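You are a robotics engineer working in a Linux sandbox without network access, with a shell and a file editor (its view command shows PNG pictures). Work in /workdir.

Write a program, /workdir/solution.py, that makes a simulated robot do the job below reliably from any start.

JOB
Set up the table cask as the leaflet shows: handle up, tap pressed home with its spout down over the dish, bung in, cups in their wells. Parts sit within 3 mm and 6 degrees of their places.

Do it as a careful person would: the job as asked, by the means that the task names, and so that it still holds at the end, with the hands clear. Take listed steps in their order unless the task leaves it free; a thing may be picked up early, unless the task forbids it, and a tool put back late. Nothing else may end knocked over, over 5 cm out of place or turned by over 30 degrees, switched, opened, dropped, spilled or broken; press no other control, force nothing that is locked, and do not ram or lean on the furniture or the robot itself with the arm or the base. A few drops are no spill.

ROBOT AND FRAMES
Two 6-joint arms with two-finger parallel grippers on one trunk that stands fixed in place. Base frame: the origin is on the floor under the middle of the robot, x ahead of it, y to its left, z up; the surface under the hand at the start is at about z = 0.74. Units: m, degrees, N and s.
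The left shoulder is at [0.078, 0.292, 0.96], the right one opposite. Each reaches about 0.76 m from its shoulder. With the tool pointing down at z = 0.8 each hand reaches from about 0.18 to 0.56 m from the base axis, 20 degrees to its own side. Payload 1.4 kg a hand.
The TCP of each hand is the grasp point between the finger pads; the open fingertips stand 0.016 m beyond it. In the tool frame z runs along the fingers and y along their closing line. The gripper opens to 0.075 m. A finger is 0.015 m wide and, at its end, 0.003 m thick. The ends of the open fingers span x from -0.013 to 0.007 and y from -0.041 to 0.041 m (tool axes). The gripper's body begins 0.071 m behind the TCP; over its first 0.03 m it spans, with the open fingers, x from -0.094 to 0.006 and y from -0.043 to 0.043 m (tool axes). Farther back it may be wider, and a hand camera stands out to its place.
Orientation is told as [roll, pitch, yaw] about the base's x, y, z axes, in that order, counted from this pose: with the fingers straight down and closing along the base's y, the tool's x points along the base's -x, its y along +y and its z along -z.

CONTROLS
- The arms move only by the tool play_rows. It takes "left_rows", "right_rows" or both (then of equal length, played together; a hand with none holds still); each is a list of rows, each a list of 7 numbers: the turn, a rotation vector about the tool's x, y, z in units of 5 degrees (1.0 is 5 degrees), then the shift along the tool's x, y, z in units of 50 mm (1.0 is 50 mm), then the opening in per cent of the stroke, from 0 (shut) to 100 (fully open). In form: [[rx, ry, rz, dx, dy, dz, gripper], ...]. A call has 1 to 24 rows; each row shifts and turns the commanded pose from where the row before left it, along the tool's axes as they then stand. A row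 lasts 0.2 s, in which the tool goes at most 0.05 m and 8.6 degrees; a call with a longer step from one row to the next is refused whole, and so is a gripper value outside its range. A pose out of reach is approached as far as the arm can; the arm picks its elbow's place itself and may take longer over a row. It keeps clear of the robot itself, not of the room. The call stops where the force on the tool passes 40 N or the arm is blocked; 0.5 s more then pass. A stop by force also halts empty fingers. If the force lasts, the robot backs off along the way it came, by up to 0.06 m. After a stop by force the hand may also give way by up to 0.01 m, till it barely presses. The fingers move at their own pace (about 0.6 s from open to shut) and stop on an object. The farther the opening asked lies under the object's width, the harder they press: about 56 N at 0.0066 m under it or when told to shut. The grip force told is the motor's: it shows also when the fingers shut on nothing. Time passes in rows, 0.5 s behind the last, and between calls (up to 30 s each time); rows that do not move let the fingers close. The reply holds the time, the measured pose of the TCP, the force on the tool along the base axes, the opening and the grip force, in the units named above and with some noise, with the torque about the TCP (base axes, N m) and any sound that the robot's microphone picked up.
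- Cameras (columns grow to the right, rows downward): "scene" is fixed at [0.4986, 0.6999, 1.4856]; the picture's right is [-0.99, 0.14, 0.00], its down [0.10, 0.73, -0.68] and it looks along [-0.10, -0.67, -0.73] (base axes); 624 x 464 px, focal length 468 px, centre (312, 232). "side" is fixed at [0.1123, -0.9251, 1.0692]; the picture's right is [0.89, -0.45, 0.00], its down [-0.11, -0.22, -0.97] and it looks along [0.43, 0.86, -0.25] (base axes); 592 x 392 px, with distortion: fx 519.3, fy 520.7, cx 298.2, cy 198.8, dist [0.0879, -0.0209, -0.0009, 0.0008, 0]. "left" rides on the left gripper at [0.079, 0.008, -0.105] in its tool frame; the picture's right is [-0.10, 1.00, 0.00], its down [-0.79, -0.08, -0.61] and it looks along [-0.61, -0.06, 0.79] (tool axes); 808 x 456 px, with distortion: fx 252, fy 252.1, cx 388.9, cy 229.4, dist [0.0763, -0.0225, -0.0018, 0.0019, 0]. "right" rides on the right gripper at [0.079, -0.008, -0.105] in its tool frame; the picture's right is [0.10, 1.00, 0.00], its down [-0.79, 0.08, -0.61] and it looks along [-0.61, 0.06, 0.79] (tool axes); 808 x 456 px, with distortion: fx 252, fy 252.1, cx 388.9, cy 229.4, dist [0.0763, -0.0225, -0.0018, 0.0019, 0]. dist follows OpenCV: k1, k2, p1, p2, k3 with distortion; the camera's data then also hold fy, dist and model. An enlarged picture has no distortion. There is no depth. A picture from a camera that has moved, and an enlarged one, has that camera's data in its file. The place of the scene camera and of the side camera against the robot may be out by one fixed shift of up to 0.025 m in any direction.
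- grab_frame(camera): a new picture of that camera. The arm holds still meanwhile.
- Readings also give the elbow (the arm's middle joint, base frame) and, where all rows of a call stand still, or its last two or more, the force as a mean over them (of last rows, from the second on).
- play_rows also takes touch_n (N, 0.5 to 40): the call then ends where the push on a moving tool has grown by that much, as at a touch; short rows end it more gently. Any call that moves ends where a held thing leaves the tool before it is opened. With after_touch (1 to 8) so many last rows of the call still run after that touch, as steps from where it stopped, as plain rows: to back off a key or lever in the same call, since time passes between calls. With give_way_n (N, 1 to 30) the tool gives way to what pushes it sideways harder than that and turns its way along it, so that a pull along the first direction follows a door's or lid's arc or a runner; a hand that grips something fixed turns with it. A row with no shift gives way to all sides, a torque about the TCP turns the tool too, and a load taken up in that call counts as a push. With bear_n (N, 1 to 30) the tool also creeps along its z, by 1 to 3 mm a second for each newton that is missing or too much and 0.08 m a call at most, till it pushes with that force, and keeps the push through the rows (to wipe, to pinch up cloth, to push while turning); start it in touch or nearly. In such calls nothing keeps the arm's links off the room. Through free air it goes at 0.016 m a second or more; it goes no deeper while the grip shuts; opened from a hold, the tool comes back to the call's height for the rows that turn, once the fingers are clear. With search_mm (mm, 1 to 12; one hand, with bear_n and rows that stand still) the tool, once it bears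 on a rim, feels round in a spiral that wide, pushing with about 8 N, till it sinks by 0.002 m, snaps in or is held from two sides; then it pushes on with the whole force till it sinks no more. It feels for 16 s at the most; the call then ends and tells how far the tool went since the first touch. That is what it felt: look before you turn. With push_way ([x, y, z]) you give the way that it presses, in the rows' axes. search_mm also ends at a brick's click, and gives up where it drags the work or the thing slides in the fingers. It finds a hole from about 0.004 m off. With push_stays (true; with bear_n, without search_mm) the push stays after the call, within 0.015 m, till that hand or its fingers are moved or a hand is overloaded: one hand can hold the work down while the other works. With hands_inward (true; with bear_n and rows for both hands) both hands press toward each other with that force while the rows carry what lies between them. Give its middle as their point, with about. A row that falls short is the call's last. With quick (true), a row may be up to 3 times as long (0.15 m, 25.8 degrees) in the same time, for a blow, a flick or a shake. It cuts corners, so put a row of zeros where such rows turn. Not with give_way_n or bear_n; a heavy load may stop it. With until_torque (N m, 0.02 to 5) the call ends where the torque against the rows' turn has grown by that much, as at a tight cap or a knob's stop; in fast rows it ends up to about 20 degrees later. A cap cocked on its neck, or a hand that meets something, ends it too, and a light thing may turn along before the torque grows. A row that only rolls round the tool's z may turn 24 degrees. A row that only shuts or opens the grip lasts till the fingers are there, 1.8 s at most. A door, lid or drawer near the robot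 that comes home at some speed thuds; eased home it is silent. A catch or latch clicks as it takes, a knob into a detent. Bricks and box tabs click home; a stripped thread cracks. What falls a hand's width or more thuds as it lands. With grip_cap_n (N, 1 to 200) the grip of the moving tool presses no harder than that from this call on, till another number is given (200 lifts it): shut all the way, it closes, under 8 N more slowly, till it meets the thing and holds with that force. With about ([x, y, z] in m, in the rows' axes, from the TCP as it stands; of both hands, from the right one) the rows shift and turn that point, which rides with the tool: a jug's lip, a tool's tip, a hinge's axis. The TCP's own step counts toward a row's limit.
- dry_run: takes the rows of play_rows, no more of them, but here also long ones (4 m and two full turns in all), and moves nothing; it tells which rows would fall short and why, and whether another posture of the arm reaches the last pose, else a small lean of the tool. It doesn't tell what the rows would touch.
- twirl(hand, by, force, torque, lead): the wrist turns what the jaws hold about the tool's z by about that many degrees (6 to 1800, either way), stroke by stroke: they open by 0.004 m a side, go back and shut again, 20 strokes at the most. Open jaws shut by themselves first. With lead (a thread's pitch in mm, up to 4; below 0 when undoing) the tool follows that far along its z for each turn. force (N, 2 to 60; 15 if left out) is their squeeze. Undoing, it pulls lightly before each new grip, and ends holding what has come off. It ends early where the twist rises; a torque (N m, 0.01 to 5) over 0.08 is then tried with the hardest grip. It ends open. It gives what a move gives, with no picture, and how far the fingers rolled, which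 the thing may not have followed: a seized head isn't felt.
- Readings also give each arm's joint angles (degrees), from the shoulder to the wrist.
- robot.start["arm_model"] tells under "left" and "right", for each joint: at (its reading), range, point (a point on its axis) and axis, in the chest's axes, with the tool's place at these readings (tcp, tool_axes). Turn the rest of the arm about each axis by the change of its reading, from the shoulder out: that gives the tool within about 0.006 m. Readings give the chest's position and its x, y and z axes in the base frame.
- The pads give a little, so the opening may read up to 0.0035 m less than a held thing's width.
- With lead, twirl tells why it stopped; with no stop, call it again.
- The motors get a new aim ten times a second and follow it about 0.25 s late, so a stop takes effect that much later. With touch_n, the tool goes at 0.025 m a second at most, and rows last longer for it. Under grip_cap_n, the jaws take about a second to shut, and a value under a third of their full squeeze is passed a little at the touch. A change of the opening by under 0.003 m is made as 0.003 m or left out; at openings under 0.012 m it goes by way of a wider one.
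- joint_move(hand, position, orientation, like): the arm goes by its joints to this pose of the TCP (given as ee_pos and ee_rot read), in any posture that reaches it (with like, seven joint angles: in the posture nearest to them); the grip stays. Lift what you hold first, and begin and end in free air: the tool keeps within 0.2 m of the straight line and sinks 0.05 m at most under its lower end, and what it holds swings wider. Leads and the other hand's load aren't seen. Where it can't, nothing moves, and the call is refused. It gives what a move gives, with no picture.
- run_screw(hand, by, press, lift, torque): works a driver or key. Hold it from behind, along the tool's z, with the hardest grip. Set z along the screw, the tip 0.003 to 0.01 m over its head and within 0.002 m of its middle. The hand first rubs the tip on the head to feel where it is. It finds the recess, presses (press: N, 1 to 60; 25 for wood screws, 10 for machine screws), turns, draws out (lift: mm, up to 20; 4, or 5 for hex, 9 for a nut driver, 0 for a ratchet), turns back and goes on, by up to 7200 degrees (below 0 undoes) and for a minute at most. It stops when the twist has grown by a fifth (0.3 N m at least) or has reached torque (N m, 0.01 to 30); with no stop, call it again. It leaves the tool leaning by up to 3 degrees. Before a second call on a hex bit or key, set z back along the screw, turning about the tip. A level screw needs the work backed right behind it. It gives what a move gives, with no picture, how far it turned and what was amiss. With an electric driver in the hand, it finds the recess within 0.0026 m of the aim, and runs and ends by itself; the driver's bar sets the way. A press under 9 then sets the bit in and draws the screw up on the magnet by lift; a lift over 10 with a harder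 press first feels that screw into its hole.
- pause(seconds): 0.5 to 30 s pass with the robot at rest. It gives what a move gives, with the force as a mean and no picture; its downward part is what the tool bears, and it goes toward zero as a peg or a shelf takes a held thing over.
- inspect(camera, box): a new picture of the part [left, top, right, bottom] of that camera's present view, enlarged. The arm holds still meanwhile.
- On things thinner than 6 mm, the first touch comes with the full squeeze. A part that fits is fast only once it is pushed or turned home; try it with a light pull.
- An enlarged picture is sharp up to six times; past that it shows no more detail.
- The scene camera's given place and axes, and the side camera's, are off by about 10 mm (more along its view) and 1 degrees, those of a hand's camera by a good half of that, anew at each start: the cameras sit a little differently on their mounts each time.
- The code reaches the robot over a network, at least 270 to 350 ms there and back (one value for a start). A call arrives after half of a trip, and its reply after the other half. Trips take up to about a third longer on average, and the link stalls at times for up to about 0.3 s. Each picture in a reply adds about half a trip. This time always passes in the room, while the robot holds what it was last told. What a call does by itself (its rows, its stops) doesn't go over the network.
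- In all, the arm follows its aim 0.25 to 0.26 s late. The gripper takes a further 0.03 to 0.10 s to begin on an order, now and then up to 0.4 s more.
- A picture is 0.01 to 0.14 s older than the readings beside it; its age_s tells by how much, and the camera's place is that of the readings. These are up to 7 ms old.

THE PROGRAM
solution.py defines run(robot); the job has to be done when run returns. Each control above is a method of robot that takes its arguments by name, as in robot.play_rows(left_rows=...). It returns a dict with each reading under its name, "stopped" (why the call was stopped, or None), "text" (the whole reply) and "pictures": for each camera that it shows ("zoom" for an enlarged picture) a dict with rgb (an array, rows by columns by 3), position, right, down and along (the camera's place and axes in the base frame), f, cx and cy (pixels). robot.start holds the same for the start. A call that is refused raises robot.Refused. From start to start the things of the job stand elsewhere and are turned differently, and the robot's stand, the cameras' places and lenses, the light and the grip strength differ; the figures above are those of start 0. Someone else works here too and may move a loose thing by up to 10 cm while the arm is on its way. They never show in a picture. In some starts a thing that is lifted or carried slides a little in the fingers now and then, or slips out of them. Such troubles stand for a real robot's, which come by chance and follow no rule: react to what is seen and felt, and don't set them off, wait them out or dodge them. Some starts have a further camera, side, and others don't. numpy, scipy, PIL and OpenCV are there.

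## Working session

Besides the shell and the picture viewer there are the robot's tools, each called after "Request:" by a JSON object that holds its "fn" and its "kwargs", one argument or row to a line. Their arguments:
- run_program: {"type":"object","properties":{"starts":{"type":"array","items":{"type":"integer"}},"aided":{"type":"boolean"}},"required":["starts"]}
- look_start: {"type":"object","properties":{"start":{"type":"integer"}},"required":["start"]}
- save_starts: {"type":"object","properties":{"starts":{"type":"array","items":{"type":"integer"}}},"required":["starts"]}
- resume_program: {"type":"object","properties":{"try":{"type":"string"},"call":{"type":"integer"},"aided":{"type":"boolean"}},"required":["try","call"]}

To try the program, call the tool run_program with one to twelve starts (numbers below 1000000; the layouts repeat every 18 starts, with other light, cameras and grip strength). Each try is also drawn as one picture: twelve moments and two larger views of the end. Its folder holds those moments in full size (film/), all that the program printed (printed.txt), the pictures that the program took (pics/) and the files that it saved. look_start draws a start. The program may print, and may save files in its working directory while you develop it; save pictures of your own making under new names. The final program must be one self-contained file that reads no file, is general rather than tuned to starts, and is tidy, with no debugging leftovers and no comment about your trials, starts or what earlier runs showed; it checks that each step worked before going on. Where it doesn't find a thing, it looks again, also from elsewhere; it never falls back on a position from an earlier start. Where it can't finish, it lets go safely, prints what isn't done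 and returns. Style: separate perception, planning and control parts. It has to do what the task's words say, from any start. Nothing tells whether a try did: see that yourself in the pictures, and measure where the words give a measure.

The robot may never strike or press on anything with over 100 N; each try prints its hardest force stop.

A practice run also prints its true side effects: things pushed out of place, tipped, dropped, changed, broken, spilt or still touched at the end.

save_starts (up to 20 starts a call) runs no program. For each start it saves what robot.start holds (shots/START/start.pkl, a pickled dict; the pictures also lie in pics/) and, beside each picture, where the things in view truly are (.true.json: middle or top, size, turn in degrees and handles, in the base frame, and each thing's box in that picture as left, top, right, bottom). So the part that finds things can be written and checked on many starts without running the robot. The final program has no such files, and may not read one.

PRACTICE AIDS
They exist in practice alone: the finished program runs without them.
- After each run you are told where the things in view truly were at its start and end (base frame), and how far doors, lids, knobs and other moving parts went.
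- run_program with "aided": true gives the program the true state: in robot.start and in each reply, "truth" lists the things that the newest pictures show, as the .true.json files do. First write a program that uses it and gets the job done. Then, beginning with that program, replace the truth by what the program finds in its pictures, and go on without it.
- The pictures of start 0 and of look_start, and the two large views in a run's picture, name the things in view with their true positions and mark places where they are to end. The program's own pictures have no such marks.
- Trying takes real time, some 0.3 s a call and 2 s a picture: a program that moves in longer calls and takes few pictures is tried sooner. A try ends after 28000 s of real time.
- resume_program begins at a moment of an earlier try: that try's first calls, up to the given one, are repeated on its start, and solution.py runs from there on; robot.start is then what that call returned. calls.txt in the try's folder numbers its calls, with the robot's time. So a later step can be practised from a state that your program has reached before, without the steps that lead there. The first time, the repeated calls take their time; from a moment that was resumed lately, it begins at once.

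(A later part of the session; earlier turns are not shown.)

Request:
{"fn": "run_program", "kwargs": {
  "starts": [8,9,15],
  "aided": true
}}

```text
start 8: the program ran to its end; ended at 1834 s after 810 calls; force stops 0; side effects: cask dish is still touched; picture: runs/017_start8/film.png
truly, at the start (base frame, m): cask plinth middle [0.479, -0.049, 0.752], turned -88.0 degrees; cask saddle middle [0.532, 0.185, 0.789], turned -89.0 degrees; cask saddle middle [0.592, 0.186, 0.789], turned -89.0 degrees; table cask middle [0.596, -0.266, 0.816], turned -100.0 degrees; wooden bung middle [0.385, 0.118, 0.754], turned -160.0 degrees; drip dish middle [0.376, 0.321, 0.751], turned -23.0 degrees; tasting cup middle [0.398, -0.375, 0.763], turned 139.0 degrees; tasting cup middle [0.658, -0.394, 0.763], turned 53.0 degrees; tasting cup middle [0.483, -0.379, 0.763], turned -13.0 degrees; tasting cup middle [0.478, -0.229, 0.763], turned 176.0 degrees; brass tap middle [0.662, 0.023, 0.749], turned -90.0 degrees; tap block middle [0.45, 0.18, 0.75], turned -90.0 degrees; saddle rack middle [0.562, 0.186, 0.748], turned -89.0 degrees
truly, at the end (base frame, m): cask plinth middle [0.479, -0.049, 0.752], turned -88.0 degrees; cask saddle middle [0.557, -0.046, 0.796], turned -88.0 degrees; cask saddle middle [0.472, -0.049, 0.796], turned -88.0 degrees; table cask middle [0.508, -0.048, 0.883], turned -88.0 degrees; wooden bung middle [0.552, -0.046, 0.93], turned 177.0 degrees; drip dish middle [-0.171, 0.019, 0.07], turned 80.0 degrees; tasting cup middle [0.442, -0.148, 0.776], turned -140.0 degrees; tasting cup middle [0.436, 0.048, 0.776], turned 70.0 degrees; tasting cup middle [0.526, 0.05, 0.776], turned 37.0 degrees; tasting cup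 middle [0.532, -0.146, 0.776], turned -138.0 degrees; brass tap middle [0.662, 0.023, 0.749], turned -90.0 degrees
truly, parts that move: fourth red game bead slides from 0 (shut) to 228 (open) mm: 0 at the start, 0 to 0 on the way, 0 at the end; fourth cream game bead slides from 0 (shut) to 228 (open) mm: 0 at the start, 0 to 0 on the way, 0 at the end; third red game bead slides from 0 (shut) to 228 (open) mm: 0 at the start, 0 to 0 on the way, 0 at the end; third cream game bead slides from 0 (shut) to 228 (open) mm: 0 at the start, 0 to 0 on the way, 0 at the end
'fill']
348 TROUBLE no way to bring the tap @ ['attempt', 'fill']
348 TROUBLE no way to bring the tap @ ['attempt', 'fill']
348 TROUBLE no way to bring the tap @ ['attempt', 'fill']
348 TROUBLE no way to bring the tap @ ['attempt', 'fill']
348 TROUBLE no way to bring the tap @ ['attempt', 'fill']
348 TROUBLE no way to bring the tap @ ['attempt', 'fill']
348 TROUBLE no way to bring the tap @ ['attempt', 'fill']
392 STOPPED stopped in row 21 (right hand): the arm was blocked (hand on something outside); the commanded pose is now the measured one
392 TROUBLE stopped in row 21 (right hand): the arm was blocked (hand on something outside); the commanded pose is now the measured one @ ['push_home', 'press', 'play']
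432 STOPPED stopped in row 21 (right hand): the arm was blocked (hand on something outside); the commanded pose is now the measured one
432 TROUBLE stopped in row 21 (right hand): the arm was blocked (hand on something outside); the commanded pose is now the measured one @ ['push_home', 'press', 'play']
460 STOPPED stopped in row 21 (right hand): the arm was blocked (hand on something outside); the commanded pose is now the measured one
460 TROUBLE stopped in row 21 (right hand): the arm was blocked (hand on something outside); the commanded pose is now the measured one @ ['push_home', 'press', 'play']
494 STOPPED stopped in row 21 (right hand): the arm was blocked (hand on something outside); the commanded pose is now the measured one
494 TROUBLE stopped in row 21 (right hand): the arm was blocked (hand on something outside); the commanded pose is now the measured one @ ['push_home', 'press', 'play']
515 STOPPED stopped in row 21 (right hand): the arm was blocked (hand on something outside); the commanded pose is now the measured one
515 TROUBLE stopped in row 21 (right hand): the arm was blocked (hand on something outside); the commanded pose is now the measured one @ ['push_home', 'press', 'play']
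539 STOPPED stopped in row 21 (right hand): the arm was blocked (hand on something outside); the commanded pose is now the measured one
539 TROUBLE stopped in row 21 (right hand): the arm was blocked (hand on something outside); the commanded pose is now the measured one @ ['push_home', 'press', 'play']
580 TROUBLE the cask has slid in the fingers @ ['run', 'enter', 'check_grip']
Not in place: dish, tap
810 errors sad 0.6/0.1 sad 0.3/0.2 dis 808.0/89.6 cas 0.7/0.3 tap 273.1/79.9 bun 0.5/0.1 cup 0.8/0.1 cup 0.8/0.2 cup 0.9/0.0 cup 0.5/0.1 t 1834 real 2227

start 9: the program ran to its end; ended at 1718 s after 853 calls; force stops 0; side effects: none; picture: runs/017_start9/film.png
truly, at the start (base frame, m): cask plinth middle [0.5, 0.06, 0.752], turned -90.0 degrees; cask saddle middle [0.547, 0.296, 0.789], turned -91.0 degrees; cask saddle middle [0.607, 0.296, 0.789], turned -91.0 degrees; table cask middle [0.599, -0.197, 0.816], turned -107.0 degrees; wooden bung middle [0.307, 0.221, 0.754], turned -87.0 degrees; drip dish middle [0.517, 0.45, 0.751], turned 42.0 degrees; tasting cup middle [0.576, -0.32, 0.763], turned -95.0 degrees; tasting cup middle [0.363, -0.176, 0.763], turned 69.0 degrees; tasting cup middle [0.47, -0.232, 0.763], turned -17.0 degrees; tasting cup middle [0.652, -0.046, 0.763], turned 74.0 degrees; brass tap middle [0.315, 0.094, 0.749], turned -45.0 degrees; tap block middle [0.45, 0.28, 0.75], turned -90.0 degrees; saddle rack middle [0.577, 0.296, 0.748], turned -91.0 degrees
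truly, at the end (base frame, m): cask plinth middle [0.5, 0.06, 0.752], turned -90.0 degrees; cask saddle middle [0.577, 0.06, 0.796], turned 90.0 degrees; cask saddle middle [0.493, 0.06, 0.796], turned 90.0 degrees; table cask middle [0.442, -0.231, 0.782], turned -67.0 degrees; wooden bung middle [0.307, 0.221, 0.754], turned -87.0 degrees; drip dish middle [0.567, 0.488, 0.751], turned 44.0 degrees; tasting cup middle [0.46, 0.158, 0.776], turned 42.0 degrees; tasting cup middle [0.55, 0.157, 0.776], turned 95.0 degrees; tasting cup middle [0.46, -0.038, 0.776], turned 69.0 degrees; tasting cup middle [0.549, -0.038, 0.776], turned 84.0 degrees; brass tap middle [0.315, 0.094, 0.749], turned -45.0 degrees
truly, parts that move: sixth red game bead slides from 0 (shut) to 228 (open) mm: 0 at the start, 0 to 0 on the way, 0 at the end; sixth cream game bead slides from 0 (shut) to 228 (open) mm: 0 at the start, 0 to 0 on the way, 0 at the end; fifth red game bead slides from 0 (shut) to 228 (open) mm: 0 at the start, 0 to 0 on the way, 0 at the end; fifth cream game bead slides from 0 (shut) to 228 (open) mm: 0 at the start, 0 to 0 on the way, 0 at the end; fourth red game bead slides from 0 (shut) to 228 (open) mm: 0 at the start, 0 to 0 on the way, 0 at the end
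255 survey missing [] off:  cask plinth 18 cask saddle 19 cask saddle 19 table cask 18 wooden bung 19 drip dish 1085 tasting cup 18 tasting cup 18 tasting cup 18 tasting cup 18 brass tap 18 tap block 19 saddle rack 19
284 towed saddle rack [-13.3 -13.5 -18. ] got [-15.8 -12.5 -15.4]
385 TROUBLE the dish is not where it was @ ['pick', 'grasp', 'see']
402 TROUBLE the dish is not where it was @ ['pick', 'grasp', 'see']
406 TROUBLE no way to bring the dish @ ['attempt', 'fill']
406 TROUBLE no way to bring the dish @ ['attempt', 'fill']
406 TROUBLE no way to bring the dish @ ['attempt', 'fill']
406 TROUBLE no way to bring the dish @ ['attempt', 'fill']
406 TROUBLE no way to bring the dish @ ['attempt', 'fill']
406 TROUBLE no way to bring the dish @ ['attempt', 'fill']
457 TROUBLE the cask has slid in the fingers @ ['run', 'approach', 'check_grip']
465 TROUBLE the cask has slid in the fingers @ ['fill', 'put_down', 'check_grip']
500 TROUBLE the cask has slid in the fingers @ ['fill', 'put_down', 'check_grip']
533 TROUBLE the cask has slid in the fingers @ ['run', 'approach', 'check_grip']
541 TROUBLE the cask has slid in the fingers @ ['fill', 'put_down', 'check_grip']
557 TROUBLE row 1 steps farther than a row can; nothing moved @ ['f', 'call', '_answer']
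558 TROUBLE row 1 steps farther than a row can; nothing moved @ ['f', 'call', '_answer']
559 TROUBLE row 1 steps farther than a row can; nothing moved @ ['f', 'call', '_answer']
574 TROUBLE the jaws missed the cup @ ['fill', 'pick', 'grasp']
638 TROUBLE the cask is not where it was @ ['fill', 'pick', 'see']
713 TROUBLE the cup has moved @ ['fill', 'pick', 'grasp']
733 TROUBLE the cask is not where it was @ ['put_down', 'check_grip', 'see']
Not in place: dish, cask, tap, bung
850 errors sad 0.6/0.2 sad 0.6/0.2 dis 706.8/89.6 cas 343.9/166.5 tap 356.5/162.0 bun 556.1/109.9 cup 0.7/0.7 cup 0.7/0.1 cup 0.5/0.4 cup 0.8/0.3 t 1718 real 1917

start 15: the program ran to its end; ended at 1520 s after 753 calls; force stops 0; side effects: none; picture: runs/017_start15/film.png
truly, at the start (base frame, m): cask plinth middle [0.424, -0.024, 0.752], turned 179.0 degrees; cask saddle middle [0.527, 0.167, 0.789], turned -88.0 degrees; cask saddle middle [0.587, 0.169, 0.789], turned -88.0 degrees; table cask middle [0.594, -0.286, 0.816], turned -137.0 degrees; wooden bung middle [0.523, 0.392, 0.754], turned 88.0 degrees; drip dish middle [0.496, 0.325, 0.751], turned 76.0 degrees; tasting cup middle [0.439, -0.217, 0.763], turned -120.0 degrees; tasting cup middle [0.622, 0.01, 0.763], turned -162.0 degrees; tasting cup middle [0.439, -0.411, 0.763], turned 11.0 degrees; tasting cup middle [0.579, -0.428, 0.763], turned 151.0 degrees; brass tap middle [0.368, 0.19, 0.749], turned 44.0 degrees; tap block middle [0.45, 0.18, 0.75], turned -90.0 degrees; saddle rack middle [0.557, 0.168, 0.748], turned -88.0 degrees
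truly, at the end (base frame, m): cask plinth middle [0.424, -0.024, 0.752], turned 179.0 degrees; cask saddle middle [0.425, -0.016, 0.796], turned -1.0 degrees; cask saddle middle [0.424, -0.102, 0.796], turned -1.0 degrees; table cask middle [0.425, -0.054, 0.883], turned 180.0 degrees; wooden bung middle [0.424, -0.097, 0.93], turned 19.0 degrees; drip dish middle [0.426, 0.05, 0.764], turned 41.0 degrees; tasting cup middle [0.522, -0.076, 0.776], turned -102.0 degrees; tasting cup middle [0.523, 0.016, 0.776], turned 148.0 degrees; tasting cup middle [0.327, 0.017, 0.776], turned 81.0 degrees; tasting cup middle [0.325, -0.074, 0.776], turned -157.0 degrees; brass tap middle [0.425, 0.036, 0.843], turned 180.0 degrees
truly, parts that move: sixth cream game bead slides from 0 (shut) to 228 (open) mm: 0 at the start, 0 to 0 on the way, 0 at the end; sixth red game bead slides from 0 (shut) to 228 (open) mm: 0 at the start, 0 to 0 on the way, 0 at the end; fifth cream game bead slides from 0 (shut) to 228 (open) mm: 0 at the start, 0 to 0 on the way, 0 at the end; fifth red game bead slides from 0 (shut) to 228 (open) mm: 0 at the start, 0 to 0 on the way, 0 at the end
77 survey missing [] off:  cask plinth 13 cask saddle 12 cask saddle 12 table cask 11 wooden bung 12 drip dish 12 tasting cup 13 tasting cup 13 tasting cup 12 tasting cup 13 brass tap 12 tap block 12 saddle rack 13
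109 towed saddle rack [ 0.  0. 12.] got [-1.6 -0.1 11.6]
240 TROUBLE the cask has slid in the fingers @ ['fill', 'put_down', 'check_grip']
651 TROUBLE the cup has slid in the fingers @ ['run', 'approach', 'check_grip']
The cask is set up.
753 errors sad 0.5/0.2 sad 1.1/0.4 dis 1.1/0.3 cas 2.0/0.3 tap 0.3/0.5 bun 0.4/0.2 cup 0.9/0.3 cup 1.1/0.7 cup 0.6/0.2 cup 1.3/0.1 t 1520 real 1833
```

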